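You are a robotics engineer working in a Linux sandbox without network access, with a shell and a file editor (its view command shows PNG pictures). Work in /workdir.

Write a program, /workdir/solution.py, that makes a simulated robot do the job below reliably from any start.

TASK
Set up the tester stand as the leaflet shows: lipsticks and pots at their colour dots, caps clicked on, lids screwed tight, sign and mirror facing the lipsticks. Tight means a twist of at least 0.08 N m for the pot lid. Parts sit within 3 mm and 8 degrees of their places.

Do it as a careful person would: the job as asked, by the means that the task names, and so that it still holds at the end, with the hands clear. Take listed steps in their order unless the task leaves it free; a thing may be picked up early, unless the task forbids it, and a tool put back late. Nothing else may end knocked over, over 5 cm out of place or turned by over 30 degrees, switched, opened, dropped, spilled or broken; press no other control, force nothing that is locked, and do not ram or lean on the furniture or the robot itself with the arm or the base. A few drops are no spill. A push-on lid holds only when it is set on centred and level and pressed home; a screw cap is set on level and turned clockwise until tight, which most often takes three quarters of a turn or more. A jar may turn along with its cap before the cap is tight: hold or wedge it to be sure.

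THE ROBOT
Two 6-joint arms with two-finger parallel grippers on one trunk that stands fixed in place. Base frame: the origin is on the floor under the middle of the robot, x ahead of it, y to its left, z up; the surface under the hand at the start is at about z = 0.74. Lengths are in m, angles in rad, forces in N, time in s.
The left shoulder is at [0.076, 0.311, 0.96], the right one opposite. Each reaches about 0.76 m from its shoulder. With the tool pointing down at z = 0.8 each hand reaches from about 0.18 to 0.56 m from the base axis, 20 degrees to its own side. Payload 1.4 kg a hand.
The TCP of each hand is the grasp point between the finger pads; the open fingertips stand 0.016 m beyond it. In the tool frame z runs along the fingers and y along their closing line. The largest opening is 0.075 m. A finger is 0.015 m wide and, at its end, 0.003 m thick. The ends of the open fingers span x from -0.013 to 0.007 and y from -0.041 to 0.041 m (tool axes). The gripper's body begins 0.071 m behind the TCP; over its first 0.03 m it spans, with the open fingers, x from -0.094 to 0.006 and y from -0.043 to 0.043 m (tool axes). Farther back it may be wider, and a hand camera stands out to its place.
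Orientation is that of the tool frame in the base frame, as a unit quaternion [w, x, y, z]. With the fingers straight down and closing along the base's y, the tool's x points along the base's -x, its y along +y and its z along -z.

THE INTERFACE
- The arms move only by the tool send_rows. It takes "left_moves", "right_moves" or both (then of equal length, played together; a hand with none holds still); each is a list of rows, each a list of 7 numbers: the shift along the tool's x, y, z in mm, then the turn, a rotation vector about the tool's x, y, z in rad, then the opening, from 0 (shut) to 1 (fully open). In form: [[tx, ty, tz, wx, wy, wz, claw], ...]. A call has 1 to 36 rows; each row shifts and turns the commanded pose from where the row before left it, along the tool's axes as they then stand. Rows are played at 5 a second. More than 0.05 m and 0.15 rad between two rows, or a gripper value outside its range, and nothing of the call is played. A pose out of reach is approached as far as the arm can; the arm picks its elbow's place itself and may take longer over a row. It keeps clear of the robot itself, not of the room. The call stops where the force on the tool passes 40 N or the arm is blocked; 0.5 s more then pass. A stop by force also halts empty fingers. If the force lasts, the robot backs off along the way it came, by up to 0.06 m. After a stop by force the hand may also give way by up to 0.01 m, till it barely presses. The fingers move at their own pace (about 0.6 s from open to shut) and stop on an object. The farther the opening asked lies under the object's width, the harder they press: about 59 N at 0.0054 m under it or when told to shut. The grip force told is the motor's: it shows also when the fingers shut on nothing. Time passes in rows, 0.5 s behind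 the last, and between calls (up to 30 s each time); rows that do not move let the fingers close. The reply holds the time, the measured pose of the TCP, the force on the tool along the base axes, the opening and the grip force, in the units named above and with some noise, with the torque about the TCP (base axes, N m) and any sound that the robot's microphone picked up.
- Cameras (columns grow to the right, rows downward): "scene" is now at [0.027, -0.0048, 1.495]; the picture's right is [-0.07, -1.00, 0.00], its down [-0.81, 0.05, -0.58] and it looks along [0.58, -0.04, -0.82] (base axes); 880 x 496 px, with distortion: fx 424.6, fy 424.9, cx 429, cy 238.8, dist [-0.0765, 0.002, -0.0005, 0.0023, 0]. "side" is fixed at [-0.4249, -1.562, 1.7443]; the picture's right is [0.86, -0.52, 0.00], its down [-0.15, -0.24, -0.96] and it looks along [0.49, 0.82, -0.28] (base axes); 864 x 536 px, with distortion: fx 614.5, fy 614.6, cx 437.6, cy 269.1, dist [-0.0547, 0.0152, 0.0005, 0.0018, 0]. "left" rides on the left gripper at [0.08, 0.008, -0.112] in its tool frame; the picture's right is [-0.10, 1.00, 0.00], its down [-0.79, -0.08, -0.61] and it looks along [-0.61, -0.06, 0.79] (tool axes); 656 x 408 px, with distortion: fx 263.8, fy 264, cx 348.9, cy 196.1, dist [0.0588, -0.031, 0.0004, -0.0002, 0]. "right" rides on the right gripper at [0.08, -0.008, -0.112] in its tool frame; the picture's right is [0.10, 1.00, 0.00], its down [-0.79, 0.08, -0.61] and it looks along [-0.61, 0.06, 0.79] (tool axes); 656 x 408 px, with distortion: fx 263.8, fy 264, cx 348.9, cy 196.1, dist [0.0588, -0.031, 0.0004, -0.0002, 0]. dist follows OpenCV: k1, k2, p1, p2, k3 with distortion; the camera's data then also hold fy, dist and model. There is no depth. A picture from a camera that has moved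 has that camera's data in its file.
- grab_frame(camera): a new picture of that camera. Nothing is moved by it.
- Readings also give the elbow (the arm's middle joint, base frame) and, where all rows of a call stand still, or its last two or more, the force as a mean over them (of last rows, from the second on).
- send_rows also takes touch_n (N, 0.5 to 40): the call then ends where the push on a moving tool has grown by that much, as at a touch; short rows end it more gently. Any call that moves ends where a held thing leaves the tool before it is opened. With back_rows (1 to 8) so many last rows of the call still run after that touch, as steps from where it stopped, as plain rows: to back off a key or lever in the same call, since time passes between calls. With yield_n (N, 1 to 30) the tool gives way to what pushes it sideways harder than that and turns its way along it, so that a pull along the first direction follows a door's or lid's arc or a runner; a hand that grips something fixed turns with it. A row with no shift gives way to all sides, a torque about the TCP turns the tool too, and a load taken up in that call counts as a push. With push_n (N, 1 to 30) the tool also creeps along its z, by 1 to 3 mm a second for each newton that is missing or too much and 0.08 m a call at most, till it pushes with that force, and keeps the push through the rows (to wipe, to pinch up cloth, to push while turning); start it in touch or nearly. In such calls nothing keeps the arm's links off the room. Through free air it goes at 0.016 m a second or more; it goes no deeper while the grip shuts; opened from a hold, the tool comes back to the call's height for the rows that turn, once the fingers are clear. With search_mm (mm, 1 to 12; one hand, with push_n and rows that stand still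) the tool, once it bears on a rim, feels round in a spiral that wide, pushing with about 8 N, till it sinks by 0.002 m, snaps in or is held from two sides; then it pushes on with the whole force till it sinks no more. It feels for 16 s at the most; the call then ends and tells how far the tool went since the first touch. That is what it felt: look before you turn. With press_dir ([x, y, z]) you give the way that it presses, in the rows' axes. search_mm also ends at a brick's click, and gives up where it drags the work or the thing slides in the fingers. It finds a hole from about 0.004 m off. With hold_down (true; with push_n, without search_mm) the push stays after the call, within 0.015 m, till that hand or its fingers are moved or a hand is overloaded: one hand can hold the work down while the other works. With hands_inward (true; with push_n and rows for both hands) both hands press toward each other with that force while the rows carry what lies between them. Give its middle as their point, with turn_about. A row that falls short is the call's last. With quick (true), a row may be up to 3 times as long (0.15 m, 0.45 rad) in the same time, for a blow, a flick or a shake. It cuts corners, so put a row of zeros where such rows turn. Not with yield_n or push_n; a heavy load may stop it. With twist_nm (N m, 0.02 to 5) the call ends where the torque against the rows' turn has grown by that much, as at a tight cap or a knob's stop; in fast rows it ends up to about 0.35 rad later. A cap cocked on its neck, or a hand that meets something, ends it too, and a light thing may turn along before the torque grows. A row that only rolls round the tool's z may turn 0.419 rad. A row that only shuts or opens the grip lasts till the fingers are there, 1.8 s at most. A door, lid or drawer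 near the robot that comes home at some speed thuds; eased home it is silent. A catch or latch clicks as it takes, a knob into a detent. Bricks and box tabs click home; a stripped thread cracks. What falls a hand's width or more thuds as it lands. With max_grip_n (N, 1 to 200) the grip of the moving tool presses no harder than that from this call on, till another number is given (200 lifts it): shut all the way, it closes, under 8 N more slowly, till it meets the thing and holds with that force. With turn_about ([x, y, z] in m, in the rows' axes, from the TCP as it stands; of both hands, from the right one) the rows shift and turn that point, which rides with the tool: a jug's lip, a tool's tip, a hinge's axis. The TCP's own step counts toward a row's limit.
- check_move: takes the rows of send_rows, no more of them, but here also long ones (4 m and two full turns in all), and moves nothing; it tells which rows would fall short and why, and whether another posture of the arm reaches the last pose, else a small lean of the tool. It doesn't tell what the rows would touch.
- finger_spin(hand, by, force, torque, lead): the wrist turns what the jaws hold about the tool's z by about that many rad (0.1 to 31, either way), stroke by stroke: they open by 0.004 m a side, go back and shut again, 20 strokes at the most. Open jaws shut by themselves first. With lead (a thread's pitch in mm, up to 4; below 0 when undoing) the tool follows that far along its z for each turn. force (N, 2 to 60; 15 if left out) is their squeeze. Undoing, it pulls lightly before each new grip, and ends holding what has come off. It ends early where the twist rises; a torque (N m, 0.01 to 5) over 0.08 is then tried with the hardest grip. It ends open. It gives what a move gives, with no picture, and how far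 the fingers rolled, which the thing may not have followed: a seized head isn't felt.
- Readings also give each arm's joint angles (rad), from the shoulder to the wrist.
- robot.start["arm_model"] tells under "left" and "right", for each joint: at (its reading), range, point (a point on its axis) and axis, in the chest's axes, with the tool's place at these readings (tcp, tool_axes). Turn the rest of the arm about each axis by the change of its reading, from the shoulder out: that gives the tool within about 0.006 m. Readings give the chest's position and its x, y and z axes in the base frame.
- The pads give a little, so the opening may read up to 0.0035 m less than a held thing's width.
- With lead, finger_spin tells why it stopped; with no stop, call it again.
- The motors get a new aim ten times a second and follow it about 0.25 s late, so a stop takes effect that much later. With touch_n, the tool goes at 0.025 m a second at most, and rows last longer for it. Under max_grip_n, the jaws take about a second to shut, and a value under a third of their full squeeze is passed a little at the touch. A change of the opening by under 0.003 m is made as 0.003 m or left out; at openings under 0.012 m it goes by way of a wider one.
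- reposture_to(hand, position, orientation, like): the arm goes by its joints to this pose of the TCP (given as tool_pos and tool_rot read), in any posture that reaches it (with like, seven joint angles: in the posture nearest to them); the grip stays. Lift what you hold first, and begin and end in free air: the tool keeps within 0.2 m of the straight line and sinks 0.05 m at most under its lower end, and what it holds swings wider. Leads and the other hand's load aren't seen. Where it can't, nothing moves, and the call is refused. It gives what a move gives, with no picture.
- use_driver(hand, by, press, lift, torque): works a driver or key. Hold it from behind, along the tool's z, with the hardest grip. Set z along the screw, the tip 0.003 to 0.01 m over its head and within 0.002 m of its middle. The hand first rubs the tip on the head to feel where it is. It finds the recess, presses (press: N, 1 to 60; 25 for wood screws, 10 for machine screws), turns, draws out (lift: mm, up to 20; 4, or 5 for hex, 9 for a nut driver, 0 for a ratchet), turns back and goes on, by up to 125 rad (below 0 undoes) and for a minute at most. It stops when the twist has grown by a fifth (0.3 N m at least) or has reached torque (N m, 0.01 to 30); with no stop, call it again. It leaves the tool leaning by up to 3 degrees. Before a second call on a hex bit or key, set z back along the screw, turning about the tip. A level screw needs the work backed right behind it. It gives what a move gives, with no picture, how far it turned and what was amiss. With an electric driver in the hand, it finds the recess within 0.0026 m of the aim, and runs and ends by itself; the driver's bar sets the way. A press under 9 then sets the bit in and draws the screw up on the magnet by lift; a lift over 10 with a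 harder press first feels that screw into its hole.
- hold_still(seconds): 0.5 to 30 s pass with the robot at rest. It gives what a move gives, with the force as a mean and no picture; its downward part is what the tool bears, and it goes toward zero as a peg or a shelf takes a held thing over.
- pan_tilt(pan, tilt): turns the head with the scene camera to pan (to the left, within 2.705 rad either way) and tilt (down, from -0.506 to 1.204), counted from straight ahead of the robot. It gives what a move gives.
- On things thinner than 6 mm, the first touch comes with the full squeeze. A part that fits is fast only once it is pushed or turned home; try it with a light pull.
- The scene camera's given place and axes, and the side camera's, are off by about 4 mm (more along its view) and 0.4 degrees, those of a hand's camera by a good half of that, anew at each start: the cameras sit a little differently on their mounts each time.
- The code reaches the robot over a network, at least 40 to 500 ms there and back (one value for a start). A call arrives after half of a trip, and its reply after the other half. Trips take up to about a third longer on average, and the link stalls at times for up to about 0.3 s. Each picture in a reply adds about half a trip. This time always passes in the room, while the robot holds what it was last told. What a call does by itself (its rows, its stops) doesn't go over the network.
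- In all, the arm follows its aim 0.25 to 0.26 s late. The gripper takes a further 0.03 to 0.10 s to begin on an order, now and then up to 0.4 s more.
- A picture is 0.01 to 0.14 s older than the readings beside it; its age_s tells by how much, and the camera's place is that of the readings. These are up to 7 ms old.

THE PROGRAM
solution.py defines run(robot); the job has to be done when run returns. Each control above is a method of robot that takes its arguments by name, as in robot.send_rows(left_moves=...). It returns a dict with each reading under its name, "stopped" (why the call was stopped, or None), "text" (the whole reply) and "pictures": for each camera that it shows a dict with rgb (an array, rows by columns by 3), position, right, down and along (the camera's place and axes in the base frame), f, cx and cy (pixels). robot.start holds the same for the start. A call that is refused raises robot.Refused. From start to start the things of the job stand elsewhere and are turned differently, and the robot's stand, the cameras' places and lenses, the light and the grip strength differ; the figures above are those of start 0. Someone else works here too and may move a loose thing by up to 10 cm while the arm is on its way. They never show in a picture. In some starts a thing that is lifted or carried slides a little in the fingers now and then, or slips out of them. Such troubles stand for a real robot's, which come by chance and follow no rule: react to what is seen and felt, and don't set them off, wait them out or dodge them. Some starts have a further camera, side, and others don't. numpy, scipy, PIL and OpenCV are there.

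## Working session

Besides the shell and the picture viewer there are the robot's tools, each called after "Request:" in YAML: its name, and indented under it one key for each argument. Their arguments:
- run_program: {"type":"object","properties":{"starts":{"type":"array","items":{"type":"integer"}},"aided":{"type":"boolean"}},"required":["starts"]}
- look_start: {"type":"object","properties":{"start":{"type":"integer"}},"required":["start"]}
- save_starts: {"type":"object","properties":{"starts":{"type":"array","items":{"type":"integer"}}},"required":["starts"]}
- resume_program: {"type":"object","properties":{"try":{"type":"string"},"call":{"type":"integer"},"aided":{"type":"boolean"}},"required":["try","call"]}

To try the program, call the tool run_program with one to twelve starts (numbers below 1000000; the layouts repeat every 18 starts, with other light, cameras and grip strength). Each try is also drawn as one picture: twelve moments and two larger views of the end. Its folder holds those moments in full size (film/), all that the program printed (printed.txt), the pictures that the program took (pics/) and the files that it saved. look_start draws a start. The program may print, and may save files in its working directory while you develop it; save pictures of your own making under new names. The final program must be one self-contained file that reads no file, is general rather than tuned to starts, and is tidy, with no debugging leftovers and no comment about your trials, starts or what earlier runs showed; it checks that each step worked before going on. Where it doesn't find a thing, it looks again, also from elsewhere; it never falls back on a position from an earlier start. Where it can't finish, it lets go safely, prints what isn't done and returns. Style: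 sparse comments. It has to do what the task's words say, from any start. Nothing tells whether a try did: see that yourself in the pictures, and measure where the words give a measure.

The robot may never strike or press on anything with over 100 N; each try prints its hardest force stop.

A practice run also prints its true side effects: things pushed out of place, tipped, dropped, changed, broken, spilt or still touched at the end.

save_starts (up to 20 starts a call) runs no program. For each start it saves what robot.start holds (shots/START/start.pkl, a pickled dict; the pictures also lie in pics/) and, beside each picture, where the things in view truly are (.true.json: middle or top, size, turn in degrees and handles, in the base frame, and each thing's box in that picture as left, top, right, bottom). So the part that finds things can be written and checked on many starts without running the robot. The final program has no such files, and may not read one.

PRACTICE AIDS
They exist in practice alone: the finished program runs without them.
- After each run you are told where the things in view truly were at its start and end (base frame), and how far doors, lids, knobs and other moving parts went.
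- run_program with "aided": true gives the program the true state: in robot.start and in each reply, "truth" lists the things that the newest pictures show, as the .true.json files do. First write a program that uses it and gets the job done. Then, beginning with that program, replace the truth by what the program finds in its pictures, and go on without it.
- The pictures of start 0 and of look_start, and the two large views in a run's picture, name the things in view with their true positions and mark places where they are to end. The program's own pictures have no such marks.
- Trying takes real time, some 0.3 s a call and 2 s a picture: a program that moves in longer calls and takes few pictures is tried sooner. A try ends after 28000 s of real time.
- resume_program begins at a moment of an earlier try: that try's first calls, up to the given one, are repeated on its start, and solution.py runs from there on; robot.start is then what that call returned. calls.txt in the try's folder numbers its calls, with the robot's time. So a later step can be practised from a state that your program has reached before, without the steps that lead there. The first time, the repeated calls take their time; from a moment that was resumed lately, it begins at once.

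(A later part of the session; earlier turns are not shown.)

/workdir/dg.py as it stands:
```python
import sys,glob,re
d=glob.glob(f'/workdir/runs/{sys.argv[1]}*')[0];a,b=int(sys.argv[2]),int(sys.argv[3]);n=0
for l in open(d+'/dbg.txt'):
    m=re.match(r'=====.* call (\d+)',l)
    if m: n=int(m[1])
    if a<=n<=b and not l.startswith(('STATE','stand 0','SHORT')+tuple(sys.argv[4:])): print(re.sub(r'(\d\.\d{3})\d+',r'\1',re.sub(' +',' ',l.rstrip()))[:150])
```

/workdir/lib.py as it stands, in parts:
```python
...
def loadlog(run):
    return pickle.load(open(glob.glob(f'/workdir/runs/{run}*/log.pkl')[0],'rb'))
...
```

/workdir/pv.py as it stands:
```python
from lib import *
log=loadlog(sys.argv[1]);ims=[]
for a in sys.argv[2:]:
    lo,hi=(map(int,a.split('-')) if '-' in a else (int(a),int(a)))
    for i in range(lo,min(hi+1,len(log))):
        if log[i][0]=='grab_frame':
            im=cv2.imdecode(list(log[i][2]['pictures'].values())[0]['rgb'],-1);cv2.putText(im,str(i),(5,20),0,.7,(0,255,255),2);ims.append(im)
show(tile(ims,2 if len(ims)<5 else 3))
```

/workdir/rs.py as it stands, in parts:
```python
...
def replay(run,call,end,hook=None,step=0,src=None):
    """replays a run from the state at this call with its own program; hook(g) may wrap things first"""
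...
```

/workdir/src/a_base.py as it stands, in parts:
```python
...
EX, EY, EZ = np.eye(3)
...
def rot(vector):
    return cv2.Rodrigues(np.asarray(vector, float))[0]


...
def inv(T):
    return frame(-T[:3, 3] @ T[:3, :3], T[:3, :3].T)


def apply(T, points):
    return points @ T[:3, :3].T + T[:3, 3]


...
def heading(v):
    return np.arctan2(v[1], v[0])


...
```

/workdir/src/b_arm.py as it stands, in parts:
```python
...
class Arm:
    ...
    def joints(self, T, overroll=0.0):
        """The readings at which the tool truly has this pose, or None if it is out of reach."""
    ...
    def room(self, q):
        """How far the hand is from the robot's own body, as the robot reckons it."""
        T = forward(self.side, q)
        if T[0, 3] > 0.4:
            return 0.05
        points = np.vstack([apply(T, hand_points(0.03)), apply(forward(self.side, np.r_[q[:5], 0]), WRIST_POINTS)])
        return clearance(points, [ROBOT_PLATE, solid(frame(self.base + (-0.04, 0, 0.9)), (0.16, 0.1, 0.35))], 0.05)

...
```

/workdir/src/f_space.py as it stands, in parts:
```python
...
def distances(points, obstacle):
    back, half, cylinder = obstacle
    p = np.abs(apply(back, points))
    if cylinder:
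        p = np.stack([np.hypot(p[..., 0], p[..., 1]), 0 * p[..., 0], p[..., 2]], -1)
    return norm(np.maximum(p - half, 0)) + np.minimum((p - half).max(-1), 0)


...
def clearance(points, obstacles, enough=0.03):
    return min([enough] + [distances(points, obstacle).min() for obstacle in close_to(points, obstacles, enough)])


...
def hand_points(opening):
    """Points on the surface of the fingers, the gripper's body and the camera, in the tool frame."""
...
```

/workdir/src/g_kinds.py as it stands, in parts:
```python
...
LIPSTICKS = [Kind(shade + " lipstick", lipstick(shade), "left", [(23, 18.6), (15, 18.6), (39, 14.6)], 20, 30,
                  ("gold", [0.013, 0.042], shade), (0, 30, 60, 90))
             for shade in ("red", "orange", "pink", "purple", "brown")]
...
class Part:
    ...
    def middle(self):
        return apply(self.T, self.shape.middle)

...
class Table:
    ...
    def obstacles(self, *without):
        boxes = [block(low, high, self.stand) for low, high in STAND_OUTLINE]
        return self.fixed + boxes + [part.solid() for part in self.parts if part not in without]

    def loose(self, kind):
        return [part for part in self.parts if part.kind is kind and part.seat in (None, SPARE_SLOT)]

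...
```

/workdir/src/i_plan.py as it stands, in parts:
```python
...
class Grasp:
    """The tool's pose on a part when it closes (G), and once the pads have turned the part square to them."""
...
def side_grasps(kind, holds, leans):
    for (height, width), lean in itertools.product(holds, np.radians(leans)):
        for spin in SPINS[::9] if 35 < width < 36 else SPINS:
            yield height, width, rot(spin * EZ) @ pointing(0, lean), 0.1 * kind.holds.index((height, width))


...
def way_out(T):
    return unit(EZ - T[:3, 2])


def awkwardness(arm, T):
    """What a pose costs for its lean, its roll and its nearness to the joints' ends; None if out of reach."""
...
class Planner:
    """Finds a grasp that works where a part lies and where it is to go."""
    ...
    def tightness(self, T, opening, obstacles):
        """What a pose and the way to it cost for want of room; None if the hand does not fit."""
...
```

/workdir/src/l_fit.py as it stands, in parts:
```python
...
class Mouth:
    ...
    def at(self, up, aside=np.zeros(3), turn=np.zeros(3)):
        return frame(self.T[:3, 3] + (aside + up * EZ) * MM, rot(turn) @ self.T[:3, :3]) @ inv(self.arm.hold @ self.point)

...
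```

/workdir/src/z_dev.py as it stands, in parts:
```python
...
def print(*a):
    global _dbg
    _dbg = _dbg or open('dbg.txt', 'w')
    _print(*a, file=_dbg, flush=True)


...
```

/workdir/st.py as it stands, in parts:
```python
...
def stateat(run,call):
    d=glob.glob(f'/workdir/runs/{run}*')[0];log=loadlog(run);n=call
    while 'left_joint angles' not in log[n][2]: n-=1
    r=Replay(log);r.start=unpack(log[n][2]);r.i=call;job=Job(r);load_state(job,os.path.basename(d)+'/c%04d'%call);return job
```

View /workdir/v/a.png

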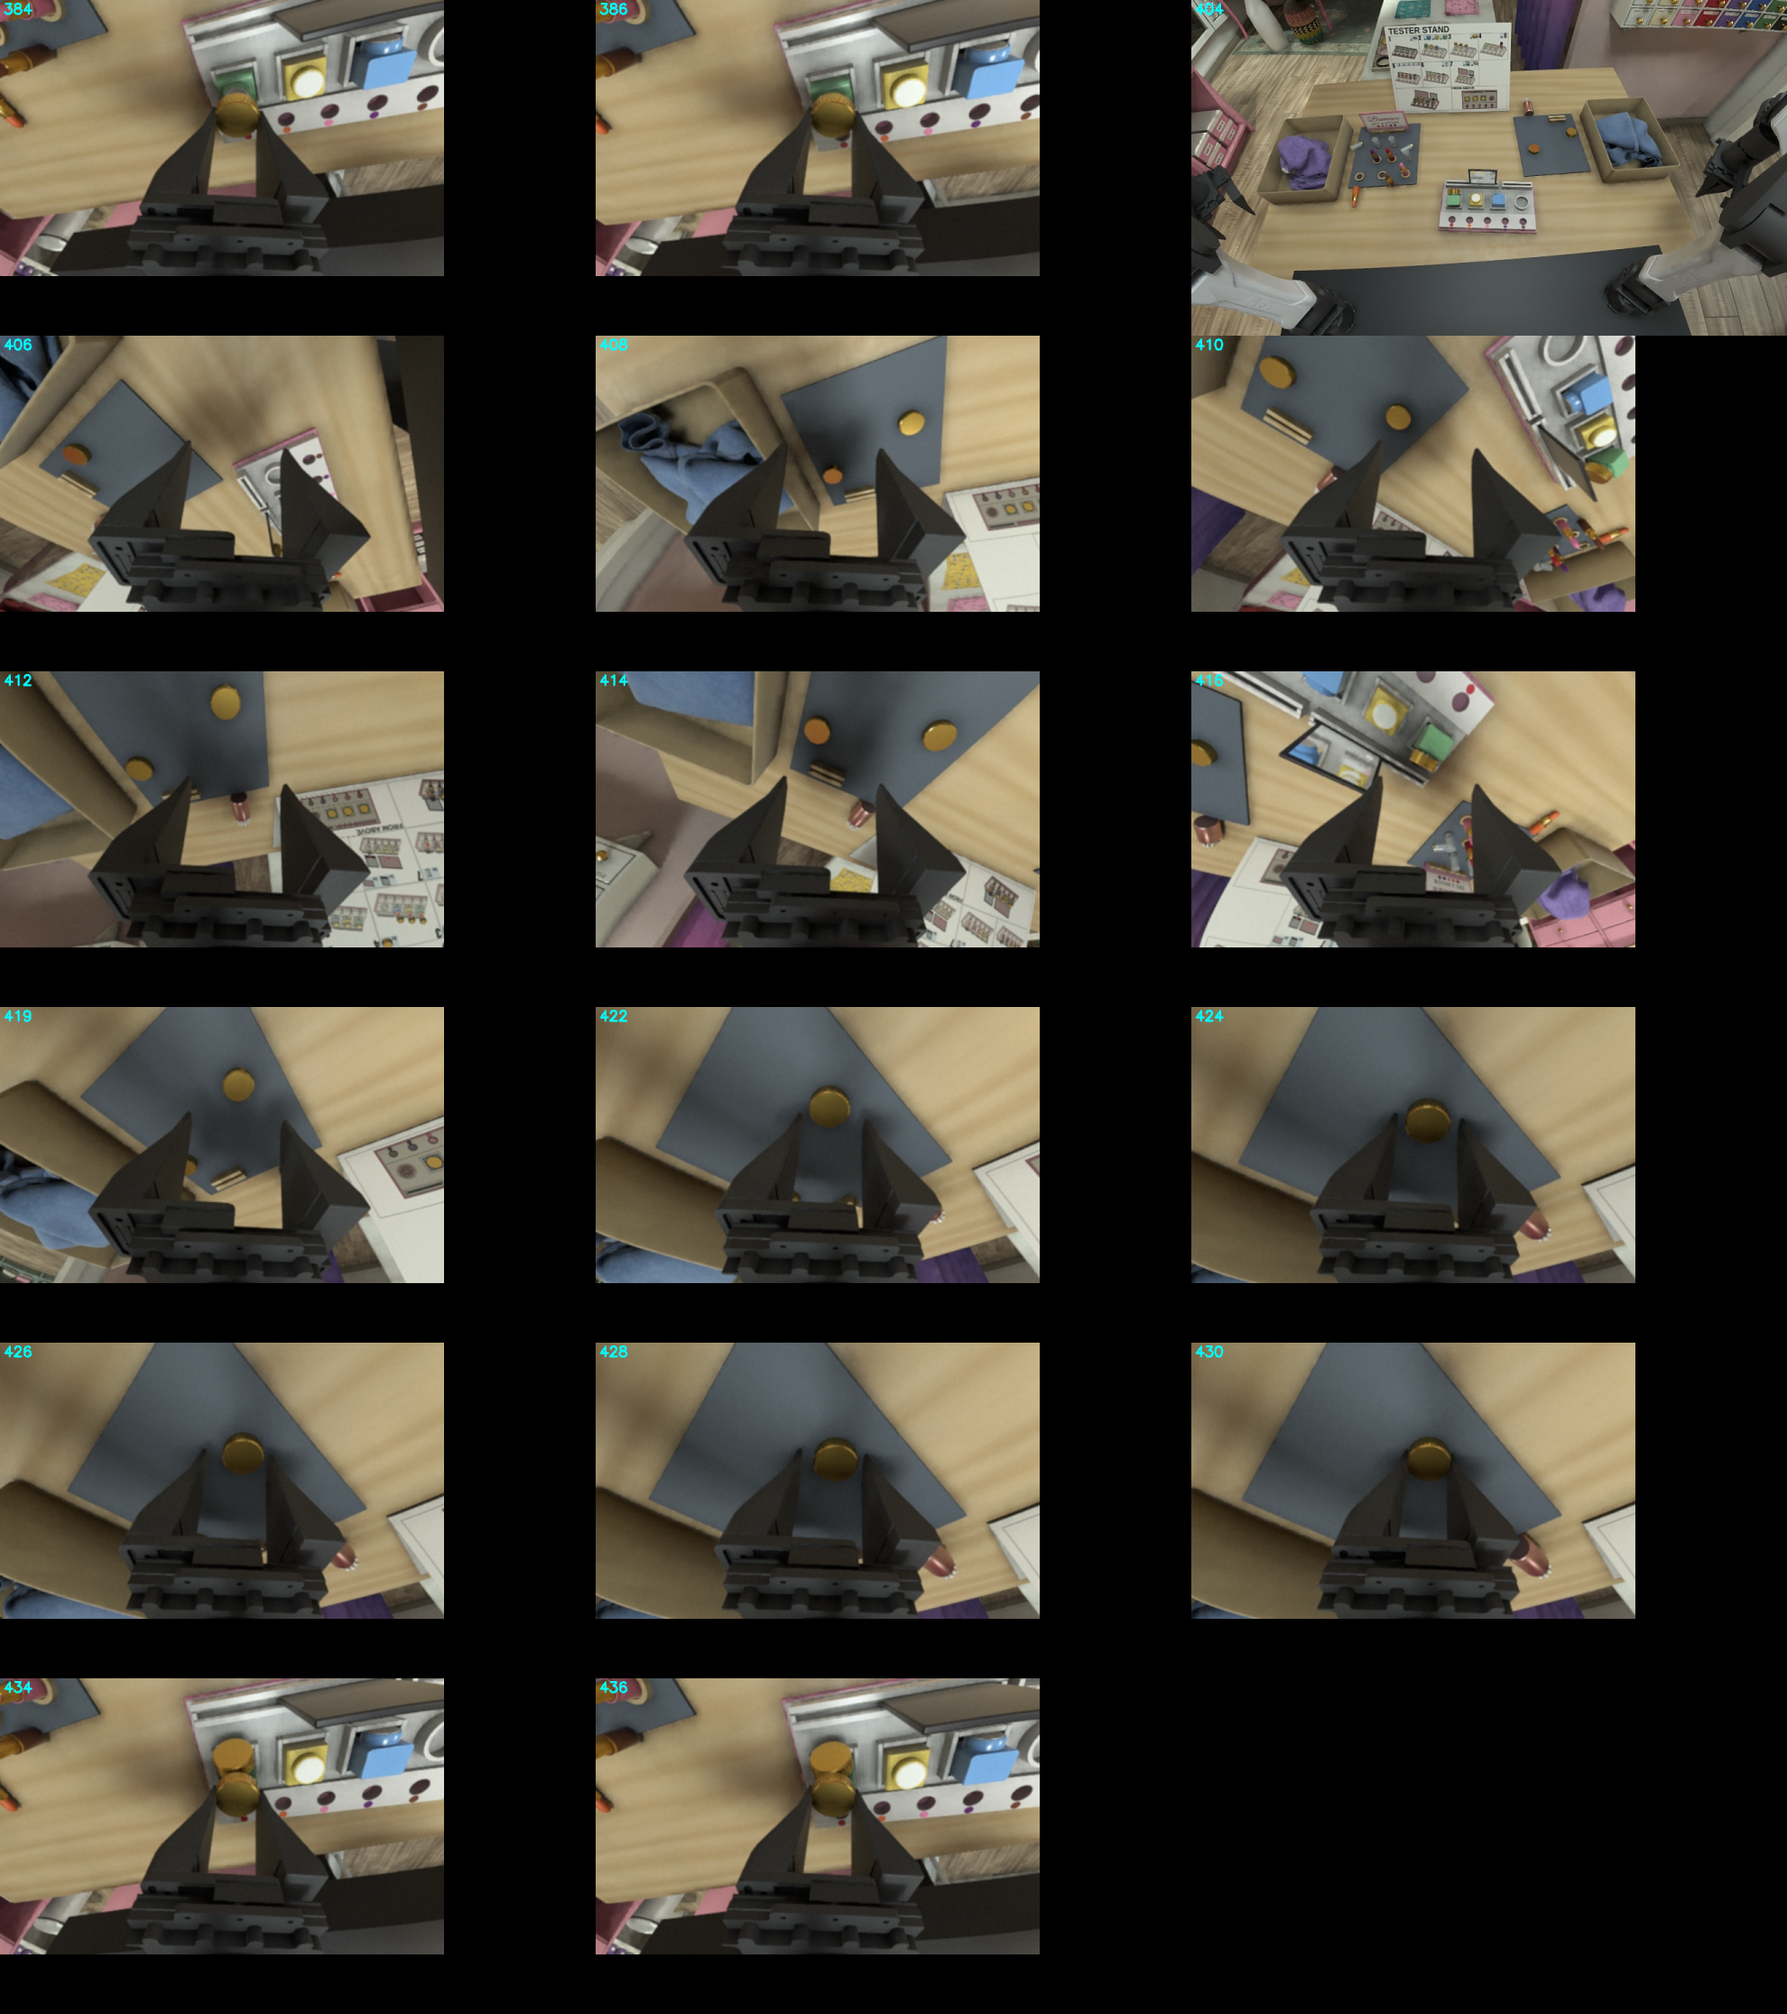

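```bash
cd /workdir && python dg.py 041_start32 600 700 | cut -c1-130 | head -64; grep -n "^stand" runs/041_start32/dbg.txt | sed -n 28,48p;  python pv.py 041_start32 613 618 644 662-666
```

```text
===== brown lipstick left call 600 1126.9
spot 1 brown lipstick 0.12 0.53 [ 1. 10. 0.]
spot 3 brown lipstick 0.15 0.53 [1. 5. 0.]
take brown lipstick 1.78 True lean 0.0 skew 0.0 0.033 0.023
sharpen 0.52 1.0 [ 0.893 -0.387 0.102]
sharpen 0.49 1.0 [ 0.397 -0.300 0.171]
miss [ 0.1 1.5 1. 0.6 0.1 -1.7]
width 0.017 15.9
hold 0.34 [-0.1 -0. -0. -0. 0.3 0. ]
hold 0.41 [-0.4 0. 0.1 0.1 -1.3 0. ]
 touch [-3.2 1.8 -0.8] [52. 28. -3.] [-0.2 -0.2 1.7] 0.017
 shoved [ 1.7 -9.5 -2.7] [11. 11. -7.] [ 0.7 -3.9 5.6] 0.017
RETRY
hold 0.38 [-0.2 -0. -0.1 -0.2 1.9 -0. ]
 touch [-2.2 1.3 -1. ] [47. 25. -1.] [-1. -0.4 1.7] 0.017
 shoved [ 6.9 -16.3 -3. ] [-16. -10. -4.] [-0.3 -2.8 4.3] 0.017
RETRY
hold 0.4 [ 0. -0. 0.1 -0.1 -1.7 0. ]
 touch [-2.4 4.6 -1.6] [53. 25. -2.] [-0.2 0. 1.2] 0.017
 shoved [ 3.2 -8.2 -2.9] [6. 5. 2.] [0.3 0. 5. ] 0.017
RETRY
hold 0.4 [-0. 0.1 -0. 0.3 0.7 0. ]
 touch [-1.1 0. 0.3] [49. 26. -4.] [-1. -0.5 2.7] 0.017
 shoved [ 6. -16.3 -3. ] [-11. -0. -5.] [ 0.3 -1. 3.7] 0.017
RETRY
hold 0.38 [ 0. -0.1 -0.1 -0.2 1.3 -0. ]
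 touch [-2. 3. -1.] [49. 29. 1.] [-1.5 1.2 0.9] 0.017
 shoved [ 10.9 -21.2 -2.5] [-38. -21. -1.] [ 0.4 -4.2 3.2] 0.017
RETRY
SETBACK in fit: the brown lipstick does not go in
hold 0.42 [ 3. 0.1 0.1 0.3 1.1 -0. ]
 touch [-1.1 3.5 -1.3] [55. 29. 3.] [-1.5 4.3 4.8] 0.017
 shoved [-0.2 0.1 -9.9] [40. 23. 4.] [ 0.7 -0.7 2.6] 0.017
 end [ 0. 1. -16.2] [2. 5. 4.] [ 3.8 -6.1 0. ] 0.017
seated brown lipstick 0.53 [-0.1 0.6 -0.5] [ 0.001 -0.002]
===== orange lipstick left call 659 1252.3
spot 3 orange lipstick 0.5 0.54 [7. 9. 6.005]
SETBACK the orange lipstick is out of reach call 666
found sign 0.54 [0.656 0.152 0.796 ] [0. 0. 1.]
found orange lipstick 0.56 [0.454 0.274 0.78 ] [0. 0. 1.]
found cap 0.86 [0.609 0.168 0.756] [0.7 0.72 0. ]
found cap 0.79 [0.627 0.251 0.756] [ 0.89 -0.46 0. ]
found cap 0.68 [0.496 0.086 0.756] [-0.8 -0.6 0. ]
found cap 0.67 [0.608 0.216 0.756] [-0.39 -0.92 0. ]
found cap 0.56 [ 0.617 -0.006 0.75 ] [-1. -0.07 0. ]
SETBACK no orange lipstick is in sight and in reach call 682
found sign 0.54 [0.656 0.151 0.796 ] [0. 0. 1.]
found orange lipstick 0.52 [0.455 0.275 0.78 ] [0. 0. 1.]
found cap 0.8 [0.609 0.167 0.756] [0.68 0.73 0. ]
found cap 0.72 [0.626 0.252 0.756] [ 0.87 -0.5 0. ]
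found cap 0.65 [0.608 0.216 0.756] [-0.36 -0.93 0. ]
found cap 0.58 [0.495 0.084 0.756] [-0.77 -0.64 0. ]
found cap 0.56 [ 0.617 -0.006 0.75 ] [-0.97 -0.25 0. ]
SETBACK no orange lipstick is in sight and in reach call 695
found sign 0.54 [0.656 0.151 0.796 ] [0. 0. 1.]
found orange lipstick 0.51 [0.454 0.275 0.78 ] [0. 0. 1.]
found cap 0.83 [0.609 0.167 0.756] [0.68 0.73 0. ]
found cap 0.76 [0.626 0.251 0.756] [ 0.89 -0.46 0. ]
found cap 0.65 [0.608 0.216 0.756] [-0.34 -0.94 0. ]
found cap 0.61 [0.495 0.085 0.756] [-0.8 -0.6 0. ]
found cap 0.52 [ 0.618 -0.006 0.75 ] [-1. -0.1 0. ]
SETBACK no orange lipstick is in sight and in reach call 708
121:stand 0.76 [-0.1  0.1  0.5  0.7  0.6 -2.1]
124:stand 0.76 [-0.1 -0.2  0.2 -0.4  0.1 -0.5]
141:stand 0.72 [ 0.6  0.4  0.3  2.7 -1.5  2.8]
143:stand 0.71 [-0.1 -0.1  0.  -0.1  0.1 -5.4]
147:stand 0.74 [-0.2  0.3  0.3  0.9  0.7  1.3]
150:stand 0.72 [-0.1 -0.3  0.2  0.4  0.9  0.4]
175:stand 0.71 [ 0.8 -0.  -0.1  1.1 -2.9  2.6]
177:stand 0.7 [ 0.3 -0.  -0.3  0.9 -3.6  0.7]
181:stand 0.74 [-0.8 -0.1 -0.3  0.6 -1.6 -0.4]
184:stand 0.74 [-0.2 -0.1 -0.1  0.5 -1.   1.8]
230:stand 0.92 [ 0.  -0.1 -0.1 -0.6 -0.  -2.1]
246:stand 0.71 [-1.7 -0.3 -0.6 -0.9  0.3  0.2]
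261:stand 0.84 [-0.  -0.2 -0.2 -0.1  0.2 -1.2]
276:stand 0.81 [-0.4  0.1 -0.  -1.1  1.   0.1]
291:stand 0.8 [ 0.6  0.1 -0.3 -0.5  1.6  3.4]
296:stand 0.78 [-1.1  0.5  0.1 -0.7  2.1  1.9]
301:stand 0.77 [ 0.3 -0.2 -0.1 -0.9  1.9  0.3]
306:stand 0.78 [ 0.   0.3  0.1 -0.9  2.1 -1.3]
311:stand 0.77 [ 0.  -0.2 -0.2 -0.4  1.8 -0.1]
317:stand 0.8 [-1.1 -0.9 -0.2 -1.   0.5  0.3]
361:stand 0.82 [-2.  -0.5 -0.5 -0.1 -0.4 -0.3]
```

View /workdir/v/a.png

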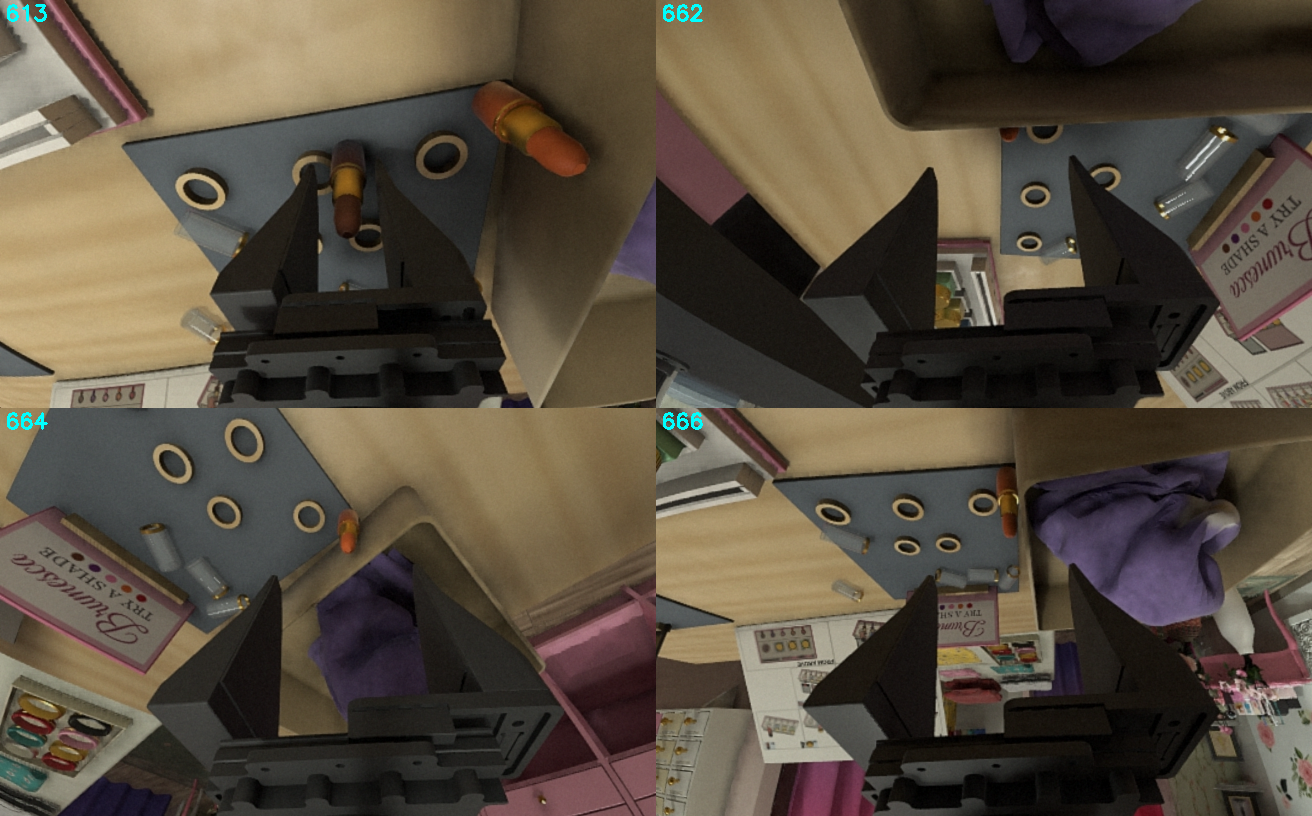

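```bash
cd /workdir && cat st.py rs.py src/f_space.py; ls runs/041_start32/*.state | tr '\n' ' '; python dg.py 041_start32 880 898 | cut -c1-130; python dg.py 041_start32 1084 1093 | cut -c1-130;  python dg.py 041_start33 572 581 | cut -c1-130
```

```text
from lib import *
exec(open('/workdir/src/z_dev.py').read().split('def load_state')[1].split('_fit_shape')[0].join(['def load_state','']))
def stateat(run,call):
    d=glob.glob(f'/workdir/runs/{run}*')[0];log=loadlog(run);n=call
    while 'left_joint angles' not in log[n][2]: n-=1
    r=Replay(log);r.start=unpack(log[n][2]);r.i=call;job=Job(r);load_state(job,os.path.basename(d)+'/c%04d'%call);return job
import sys,os,glob,runpy,types
import lib
from lib import *
def replay(run,call,end,hook=None,step=0,src=None):
    """replays a run from the state at this call with its own program; hook(g) may wrap things first"""
    d=glob.glob(f'/workdir/runs/{run}*')[0];log=loadlog(run);os.makedirs('/workdir/runs/999_replay',exist_ok=True);os.chdir('/workdir/runs/999_replay')
    for f in glob.glob('*'): os.remove(f)
    m=types.ModuleType('sol');sys.modules['sol']=m;g=m.__dict__;exec(compile(open(src or d+'/solution.py').read(),'sol','exec'),g)
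    n=call
    while 'left_joint angles' not in log[n][2]: n-=1
    r=Replay(log[:end]);r.start=unpack(log[n][2]);r.i=call;rec=g['_rec'][0]=g['Recorder'](r)
    job=g['Job'](rec);g['load_state'](job,os.path.basename(d)+'/c%04d'%call);job.replay=r
    if hook: hook(g,job)
    try:
        for seats in g['STEPS'][step:]:
            if not all(map(job.table.sitter,seats)): job.fill(seats)
    except EOFError as e: print('end',e)
    os.chdir('/workdir');return g,job
# ---------------------------------------------------------------- free space

def solid(T, size, cylinder=False):
    """An obstacle that stands on the origin of T."""
    return inv(T @ frame(size[2] / 2 * EZ)), np.array(size) / 2, cylinder


def block(low, high, T=np.eye(4)):
    low, high = np.array(low), np.array(high)
    return solid(T @ frame(np.r_[(low + high)[:2] / 2, low[2]]), high - low)


def distances(points, obstacle):
    back, half, cylinder = obstacle
    p = np.abs(apply(back, points))
    if cylinder:
        p = np.stack([np.hypot(p[..., 0], p[..., 1]), 0 * p[..., 0], p[..., 2]], -1)
    return norm(np.maximum(p - half, 0)) + np.minimum((p - half).max(-1), 0)


def close_to(points, obstacles, reach):
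    low, high = points.min(0), points.max(0)
    middle, radius = (low + high) / 2, norm(high - low) / 2 + reach
    return [(back, half, cylinder) for back, half, cylinder in obstacles
            if (np.abs(back[:3, :3] @ middle + back[:3, 3]) < half + radius).all()]


def clearance(points, obstacles, enough=0.03):
    return min([enough] + [distances(points, obstacle).min() for obstacle in close_to(points, obstacles, enough)])


@functools.lru_cache(32)
def hand_points(opening):
    """Points on the surface of the fingers, the gripper's body and the camera, in the tool frame."""
    points = []
    for z in np.array([16, 10, 3, -4, -12, -20, -28, -37, -47, -56]) * MM:
        back, thick = (np.interp(-z, -FINGER[:, 0], FINGER[:, i]) for i in (1, 2))
        for x in np.linspace(back, FINGER_FRONT, int((FINGER_FRONT - back) / 0.011) + 2):
            points += [(x, side * (opening / 2 + y), z) for side in (-1, 1) for y in (0, thick)]
    points += itertools.product(np.linspace(-0.094, 0.006, 8), np.linspace(-0.046, 0.046, 8), (-0.06,))
    points += itertools.product(np.linspace(-0.096, 0.008, 6), (-0.05, 0, 0.05), (-0.075, -0.095))
    points += itertools.product((-0.096, -0.07, -0.015), (-0.025, 0, 0.025), (-0.115, -0.15))
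    points += itertools.product((0.07, 0.087, 0.104), (-0.02, 0, 0.02), (-0.104, -0.136))
    points += [(x, 0, -0.118) for x in (0.01, 0.03, 0.05)]
    return np.array(points)


# the wrist's motors, which do not roll with the tool
WRIST_POINTS = np.array(list(itertools.product((-0.135, -0.1, -0.044, -0.015), (-0.028, 0.028), (-0.138, -0.195))))
ROBOT_PLATE = block((-0.2, -0.44, 0.83), (0.17, 0.44, 0.9))


def screened(points, eye, obstacles):
    """For each point, whether an obstacle stands between it and the eye."""
    rays = points[:, None] + (eye - points)[:, None] * np.linspace(0.02, 0.95, 28)[:, None]
    return np.any([np.zeros(len(points))] + [(distances(rays, obstacle) < 0).any(1) for obstacle in close_to(rays.reshape(-1, 3), obstacles, 0)], 0)


runs/041_start32/c0130.state runs/041_start32/c0193.state runs/041_start32/c0445.state runs/041_start32/c0519.state runs/041_start32/c0682.state runs/041_start32/c0695.state runs/041_start32/c0708.state runs/041_start32/c0835.state runs/041_start32/c0848.state runs/041_start32/c0860.state runs/041_start32/c0909.state runs/041_start32/c1104.state runs/041_start32/c1157.state runs/041_start32/c1203.state runs/041_start32/c1245.state runs/041_start32/c1256.state runs/041_start32/c1269.state runs/041_start32/c1281.state runs/041_start32/c1294.state runs/041_start32/c1307.state ===== cap left call 880 1697.2
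spot 1 cap 0.52 0.54 [0. 1. 0.]
take cap 2.85 False lean -45.0 skew 0.0 0.034 0.028
sharpen 0.31 1.0 [-1. 1. -1.172]
sharpen 0.37 1.0 [ 0. -1. 0.958]
miss [ -4.8 3.3 3.9 26.4 -11.2 44.3]
sharpen 0.29 1.0 [-1. 2. -1.824]
sharpen 0.26 1.0 [5. 0. 3.609]
miss [ -7.2 4.3 3.6 -73.2 -6.2 -67.3]
STOPPED 893 stopped in row 1 (left hand): the force on the tool passed its limit at 40 N (the readings are from after the stop); t
width 0.028 0.2
SETBACK the grip missed the cap call 897
found orange lipstick 0.55 [0.457 0.275 0.78 ] [0. 0. 1.]
found cap 0.83 [0.611 0.166 0.756] [0.72 0.7 0. ]
found cap 0.77 [0.628 0.251 0.756] [ 0.89 -0.46 0. ]
found cap 0.65 [0.349 0.197 0.75 ] [-0.58 0.81 0. ]
found cap 0.65 [0.609 0.216 0.756] [-0.36 -0.93 0. ]
found cap 0.56 [ 0.618 -0.006 0.75 ] [-0.99 -0.12 0. ]
===== cap left call 1084 2051.3
spot 1 cap 0.51 0.51 [1. 0. 0.]
take cap 4.26 False lean -45.0 skew 0.0 0.034 0.028
sharpen 0.36 1.0 [-1. 1. -1.211]
STOPPED 1091 stopped in row 4 (left hand): the force on the tool passed its limit at 40 N (the readings are from after the stop); 
SETBACK the hand was stopped near the cap call 1092
found orange lipstick 0.51 [0.456 0.275 0.78 ] [0. 0. 1.]
found cap 0.77 [0.628 0.252 0.756] [ 0.87 -0.5 0. ]
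found cap 0.73 [0.349 0.198 0.75 ] [-0.6 0.8 0. ]
===== cap left call 572 1203.8
spot 1 cap 0.54 0.49 [-5. 2. 0.]
take cap 3.57 False lean -45.0 skew 0.0 0.034 0.028
sharpen 0.34 1.0 [-4. 1. -2.995]
STOPPED 579 stopped in row 4 (left hand): the force on the tool passed its limit at 40 N (the readings are from after the stop); t
SETBACK the hand was stopped near the cap call 580
found sign 0.55 [0.663 0.291 0.796 ] [0. 0. 1.]
found cap 0.81 [0.577 0.296 0.756] [0.98 0.17 0. ]
found cap 0.68 [0.595 0.391 0.756] [-0.87 -0.5 0. ]
found cap 0.62 [0.611 0.269 0.756] [-0.99 0.15 0. ]
found cap 0.59 [0.347 0.249 0.75 ] [-0.73 0.68 0. ]
```

```bash
cd /workdir && cat > t28.py <<'E'
from st import *
job=stateat('041_start32',682);t=job.table;arm=job.arms['left']
p=t.loose(LIPSTICKS[1])[0];print(p.middle(),[ (inv(o[0])[:3,3],o[1]) for o in t.fixed[2:3]])
print('gap to bin',distances(p.middle()[None],t.fixed[2]))
P=Planner(t,arm,p);out=[]
for way in side_grasps(p.kind,p.kind.holds,range(-40,56,5)):
    g=Grasp(*way);T=p.T@g.G;c=awkwardness(arm,T)
    if c is None: continue
    pts=apply(T,hand_points(round(g.opening-.006,3)))
    gaps=[clearance(pts+way_out(T)*b,P.obstacles,.009) for b in (0,.012,.028,.05)]
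    out.append((min(gaps),way[0],np.degrees(np.arctan2(-g.square[2,0],-g.square[2,2])).round(),np.degrees(heading(T[:3,1])).round(),np.round(gaps,4),P.tightness(T,round(g.opening-.006,3),P.obstacles)))
for o in sorted(out,key=lambda o:-o[0])[:12]: print(o)
for run,cs in (('041_start32',(890,891,892,893)),('041_start32',(1089,1091)),('041_start33',(577,579))):
    log=loadlog(run)
    for c in cs:
        r=log[c][2]
        if 'left_force' in r: print(run,c,log[c][0],r['left_tool_pos'],r['left_force'],r['left_joint angles'],r['left_elbow'])
E
python t28.py; python pv.py 041_start32 888-893 1090 1093 
```

```text
LOADED /workdir/runs/041_start32/c0682.state 0.02809232230137059
[0.454 0.274 0.78 ] [(array([0.5327, 0.3854, 0.787 ]), array([0.107, 0.142, 0.047]))]
gap to bin [0.0028]
(np.float64(-0.003680460273256428), 39, np.float64(0.0), np.float64(-0.0), array([-0.0037, -0.0036, -0.0036, -0.0035]), None)
(np.float64(-0.00383863154619464), 23, np.float64(0.0), np.float64(-0.0), array([-0.0038, -0.0038, -0.0037, -0.0036]), None)
(np.float64(-0.0038986275462746384), 15, np.float64(0.0), np.float64(-0.0), array([-0.0039, -0.0038, -0.0037, -0.0036]), None)
(np.float64(-0.003998656840249373), 39, np.float64(-5.0), np.float64(-0.0), array([-0.004 , -0.0035, -0.0028, -0.0018]), None)
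(np.float64(-0.004038654173636039), 23, np.float64(-5.0), np.float64(-0.0), array([-0.004 , -0.0035, -0.0028, -0.0019]), None)
(np.float64(-0.004038654173636039), 15, np.float64(-5.0), np.float64(-0.0), array([-0.004 , -0.0035, -0.0028, -0.0019]), None)
(np.float64(-0.004419373468456292), 39, np.float64(40.0), np.float64(180.0), array([-0.0044, -0.0003,  0.0052,  0.009 ]), None)
(np.float64(-0.004449199655704131), 39, np.float64(-10.0), np.float64(-0.0), array([-0.0044, -0.0034, -0.002 , -0.0001]), None)
(np.float64(-0.004459370801842957), 23, np.float64(40.0), np.float64(180.0), array([-0.0045, -0.0004,  0.0051,  0.009 ]), None)
(np.float64(-0.004459370801842957), 15, np.float64(40.0), np.float64(180.0), array([-0.0045, -0.0004,  0.0051,  0.009 ]), None)
(np.float64(-0.004489196989090796), 23, np.float64(-10.0), np.float64(-0.0), array([-0.0045, -0.0034, -0.002 , -0.0001]), None)
(np.float64(-0.004489196989090796), 15, np.float64(-10.0), np.float64(-0.0), array([-0.0045, -0.0034, -0.002 , -0.0001]), None)
041_start32 891 send_rows [0.3305, 0.213, 0.7515] [-2.7, 5.0, 10.8] [0.082, 0.365, 0.0, 2.742, -0.534, 1.021, -0.644] [0.1741, 0.2911, 1.207]
041_start32 893 send_rows [0.331, 0.213, 0.7515] [0.1, 1.5, 3.0] [0.08, 0.368, 0.0, 2.742, -0.541, 1.018, -0.642] [0.1749, 0.291, 1.206]
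041_start32 1089 send_rows [0.3284, 0.2136, 0.7676] [0.1, 1.3, 2.7] [0.099, 0.255, 0.0, 2.761, -0.468, 1.066, -0.581] [0.146, 0.2911, 1.215]
041_start32 1091 send_rows [0.3295, 0.2084, 0.7515] [-1.8, 1.4, 3.8] [0.124, 0.354, 0.0, 2.749, -0.553, 1.08, -0.559] [0.1709, 0.2859, 1.2079]
041_start33 577 send_rows [0.3204, 0.2626, 0.7703] [0.5, 2.1, 2.9] [-0.096, 0.194, 0.0, 2.831, -0.457, 1.025, -0.693] [0.1301, 0.307, 1.219]
041_start33 579 send_rows [0.3211, 0.2597, 0.7528] [-1.8, 1.0, 5.2] [-0.089, 0.316, 0.0, 2.817, -0.541, 1.014, -0.717] [0.1609, 0.3089, 1.2112]
```

View /workdir/v/a.png

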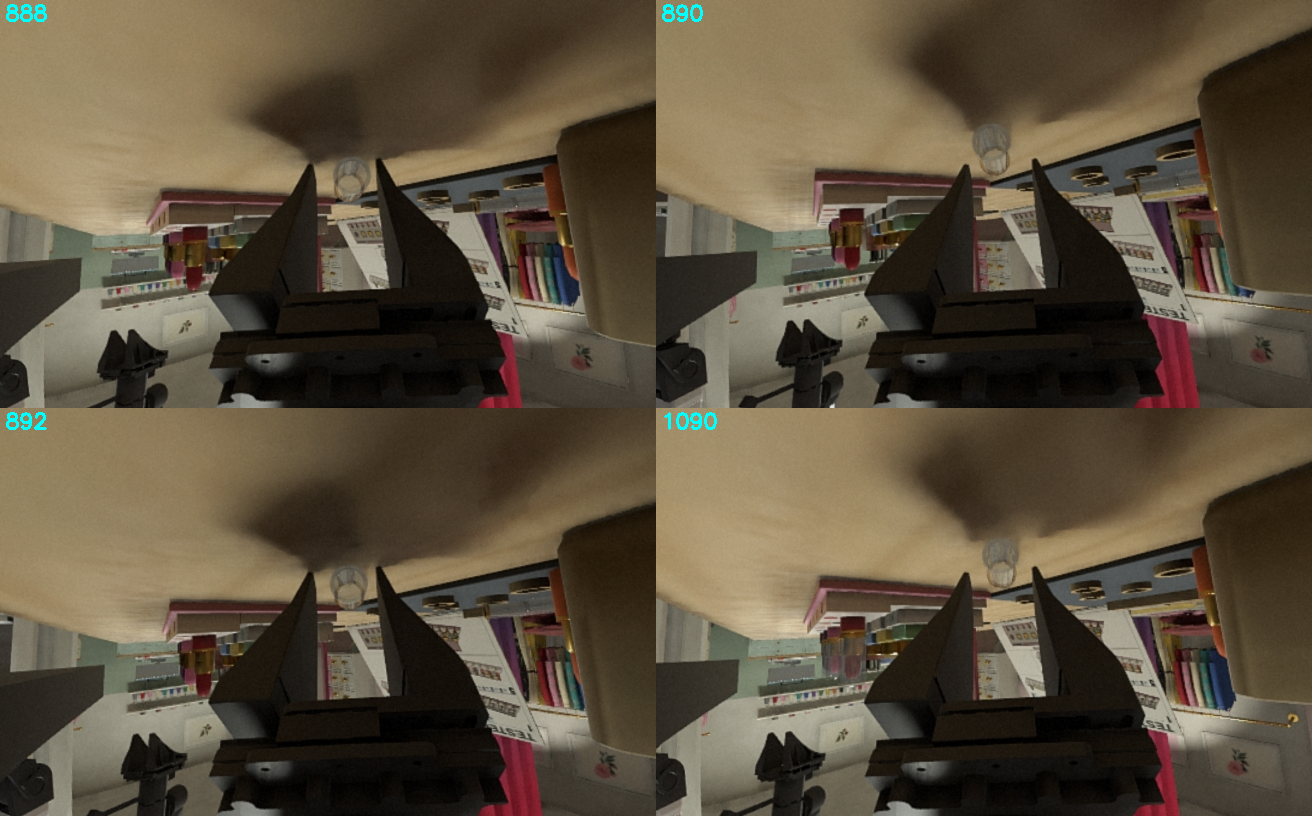

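```bash
cd /workdir && grep -n "STAND_OUTLINE" -A4 src/d_stand.py | head -12; sed -n 1,22p src/d_stand.py; cat > t29.py <<'E'
from rs import *
def hook(g,job):
    old=job.tipping
    def tipping(arm,mouth,angle):
        bearing=heading(arm.base-mouth.T[:3,3]);obstacles=job.table.obstacles(arm.held);print(arm.held.kind.name,mouth.T[:3,3],'tool z',mouth.at(0)[:3,2],'x',mouth.at(0)[:3,0])
        if 'brown' in arm.held.kind.name:
          for quarters,share in itertools.product((0,2,1,-1),(1,.6,.3)):
            side=rot((bearing+quarters*np.pi/2)*EZ)[:,0];tip=np.cross(EZ,side)*angle*share
            if all(arm.joints(mouth.at(up,turn=tip)) is not None for up in (-6,10)):
                T=mouth.at(-6,turn=tip);q=arm.joints(T)
                print(quarters,share,round(clearance(apply(T,hand_points(round(arm.width,3))),obstacles,.007),4),round(arm.room(q)-.015,4),q[2].round(2))
        return old(arm,mouth,angle)
    job.tipping=tipping
replay('041_start32',519,625,hook,3)
E
python t29.py | tail -18; for r in runs/041_start{18,19,20,30,31,32,33,34}; do grep -h -E "^ +(down|turned) " $r/dbg.txt | sed 's/\[/ /g;s/\]/ /g' | awk '{printf "%s%s(%s,%s) ", ($1=="down"?"| ":""), $4,$2,$3}'; echo; done
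```

```text
32:STAND_OUTLINE = np.array([((-140, -75, 0), (140, 75, 7)), ((-135, -68, 0), (135, 55, STEP_TOP)),
33-                          ((-121, -13, 0), (120, 33, POCKET_TOP)), ((-128, 55, 0), (131, 73, RAIL_TOP))]) * MM
34-
35-
36-def fit_fingers(view):
# ---------------------------------------------------------------- the stand, in mm of its own frame

HOLES, HOLE_Y, STEP_TOP = (-100, -50, 0, 50, 100), -46, 26.4
POCKETS, RING, POCKET_Y, DECK, POCKET_TOP = (-98, -34, 30), 98, 10, 20, 34
RAILS, SLOT_Y, RAIL_TOP = ((-128.1, 32.2), (41, 131)), 63.4, 40


def stand_model():
    edges = [box_edge(-135, 135, -68.1, -24.2, STEP_TOP, -1, 30, 8),
             round_edge((RING, POCKET_Y, POCKET_TOP), 17.4, 1, 24),
             round_edge((RING, POCKET_Y, POCKET_TOP), 21.4, -1, 24)]
    boxes = [((-135, -68.1, 0), (135, -24.2, STEP_TOP)), ((-140, -75, 0), (140, 75, 6)),
             ((-135, -24, 0), (135, 55, DECK))]
    for x in HOLES:
        edges += [round_edge((x, HOLE_Y, STEP_TOP), 10, 1, 20), round_edge((x, -61.9, STEP_TOP), 4.7, 1, 10)]
    for x in POCKETS:
        edges.append(round_edge((x, POCKET_Y, DECK + 0.3), 4.6, 1, 10))
        for half, bright in ((18.8, 1), (23.1, -1)):
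            edges.append(box_edge(x - half, x + half, POCKET_Y - half, POCKET_Y + half, POCKET_TOP, bright, 7, 7))
        for u, v in ((-21, 0), (21, 0), (0, -21), (0, 21)):
            a, b = (2.1, 23.1) if u else (23.1, 2.1)
            boxes.append(((x + u - a, POCKET_Y + v - b, 0), (x + u + a, POCKET_Y + v + b, POCKET_TOP)))
purple lipstick [ 0.2896 -0.096   0.7664] tool z [ 0.0295 -0.1715 -0.9847] x [-0.166   0.9707 -0.174 ]
pink lipstick [ 0.2896 -0.0443  0.7664] tool z [-0.0002  0.0014 -1.    ] x [-0.1688  0.9857  0.0015]
red lipstick [0.29   0.0558 0.7664] tool z [ 0.0605 -0.1691 -0.9837] x [-0.3308  0.9265 -0.1796]
brown lipstick [ 0.2889 -0.1438  0.7664] tool z [-0.0005  0.     -1.    ] x [ 1.     -0.006  -0.0005]
0 1 0.007 -0.0064 1.53
0 0.6 0.007 -0.0012 1.38
0 0.3 0.007 0.0022 1.25
2 0.6 0.007 0.0111 0.74
2 0.3 0.007 0.0082 0.95
1 1 -0.0019 -0.0184 1.07
1 0.6 0.007 -0.0087 1.09
1 0.3 0.007 -0.001 1.1
end (625, 'send_rows')
| -1.(-0.,-0.3) -1.1(-4.9,4.1) | -3.6(-0.4,0.8) -5.5(-0.1,-0.3) | -2.7(0.7,0.3) -7.2(1.6,-1.4) | -2.3(1.3,0.4) -6.1(-0.,0.4) 
| -1.(0.4,-0.3) -0.8(-1.9,2.8) | -0.9(-0.2,0.6) -5.(-0.6,1.2) | -3.4(-0.4,0.7) -4.5(-0.,0.9) | -3.2(-0.1,-0.3) -4.7(0.,-0.5) 
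| -4.(-2.,-2.5) -7.9(-0.3,0.2) | -1.7(-0.6,1.9) -5.8(-0.7,-0.1) | -2.(-1.4,-0.1) -6.5(-1.1,1.7) 
| -1.4(1.,-0.3) -0.9(-15.5,2.) | -1.9(1.2,0.4) -3.2(-0.2,0.3) | -1.3(1.,1.6) -5.4(-0.7,1.1) | -5.1(-0.9,-0.1) -8.9(-0.4,-0.4) 
| -3.6(-0.9,0.9) -5.(-1.,0.8) | -1.9(0.2,0.9) -4.8(-0.3,0.2) | -3.8(0.4,-0.4) -5.(-0.7,1.1) 
| -4.5(0.7,0.5) -5.7(-0.1,0.4) | -2.8(0.4,-0.3) -4.1(-1.,1.2) | -3.4(-0.3,0.7) -4.5(-0.2,0.7) 
| -3.6(0.6,-0.1) -8.2(0.,0.) | -4.(0.1,-0.1) -8.7(-0.,-0.9) | -3.2(-0.9,1.6) -5.(-0.8,1.4) 
| -5.7(-0.9,1.8) -6.7(-0.1,0.7) | -3.1(-0.1,0.6) -4.3(-0.,0.5) | -3.8(2.3,0.4) -7.5(-0.,1.) 
```

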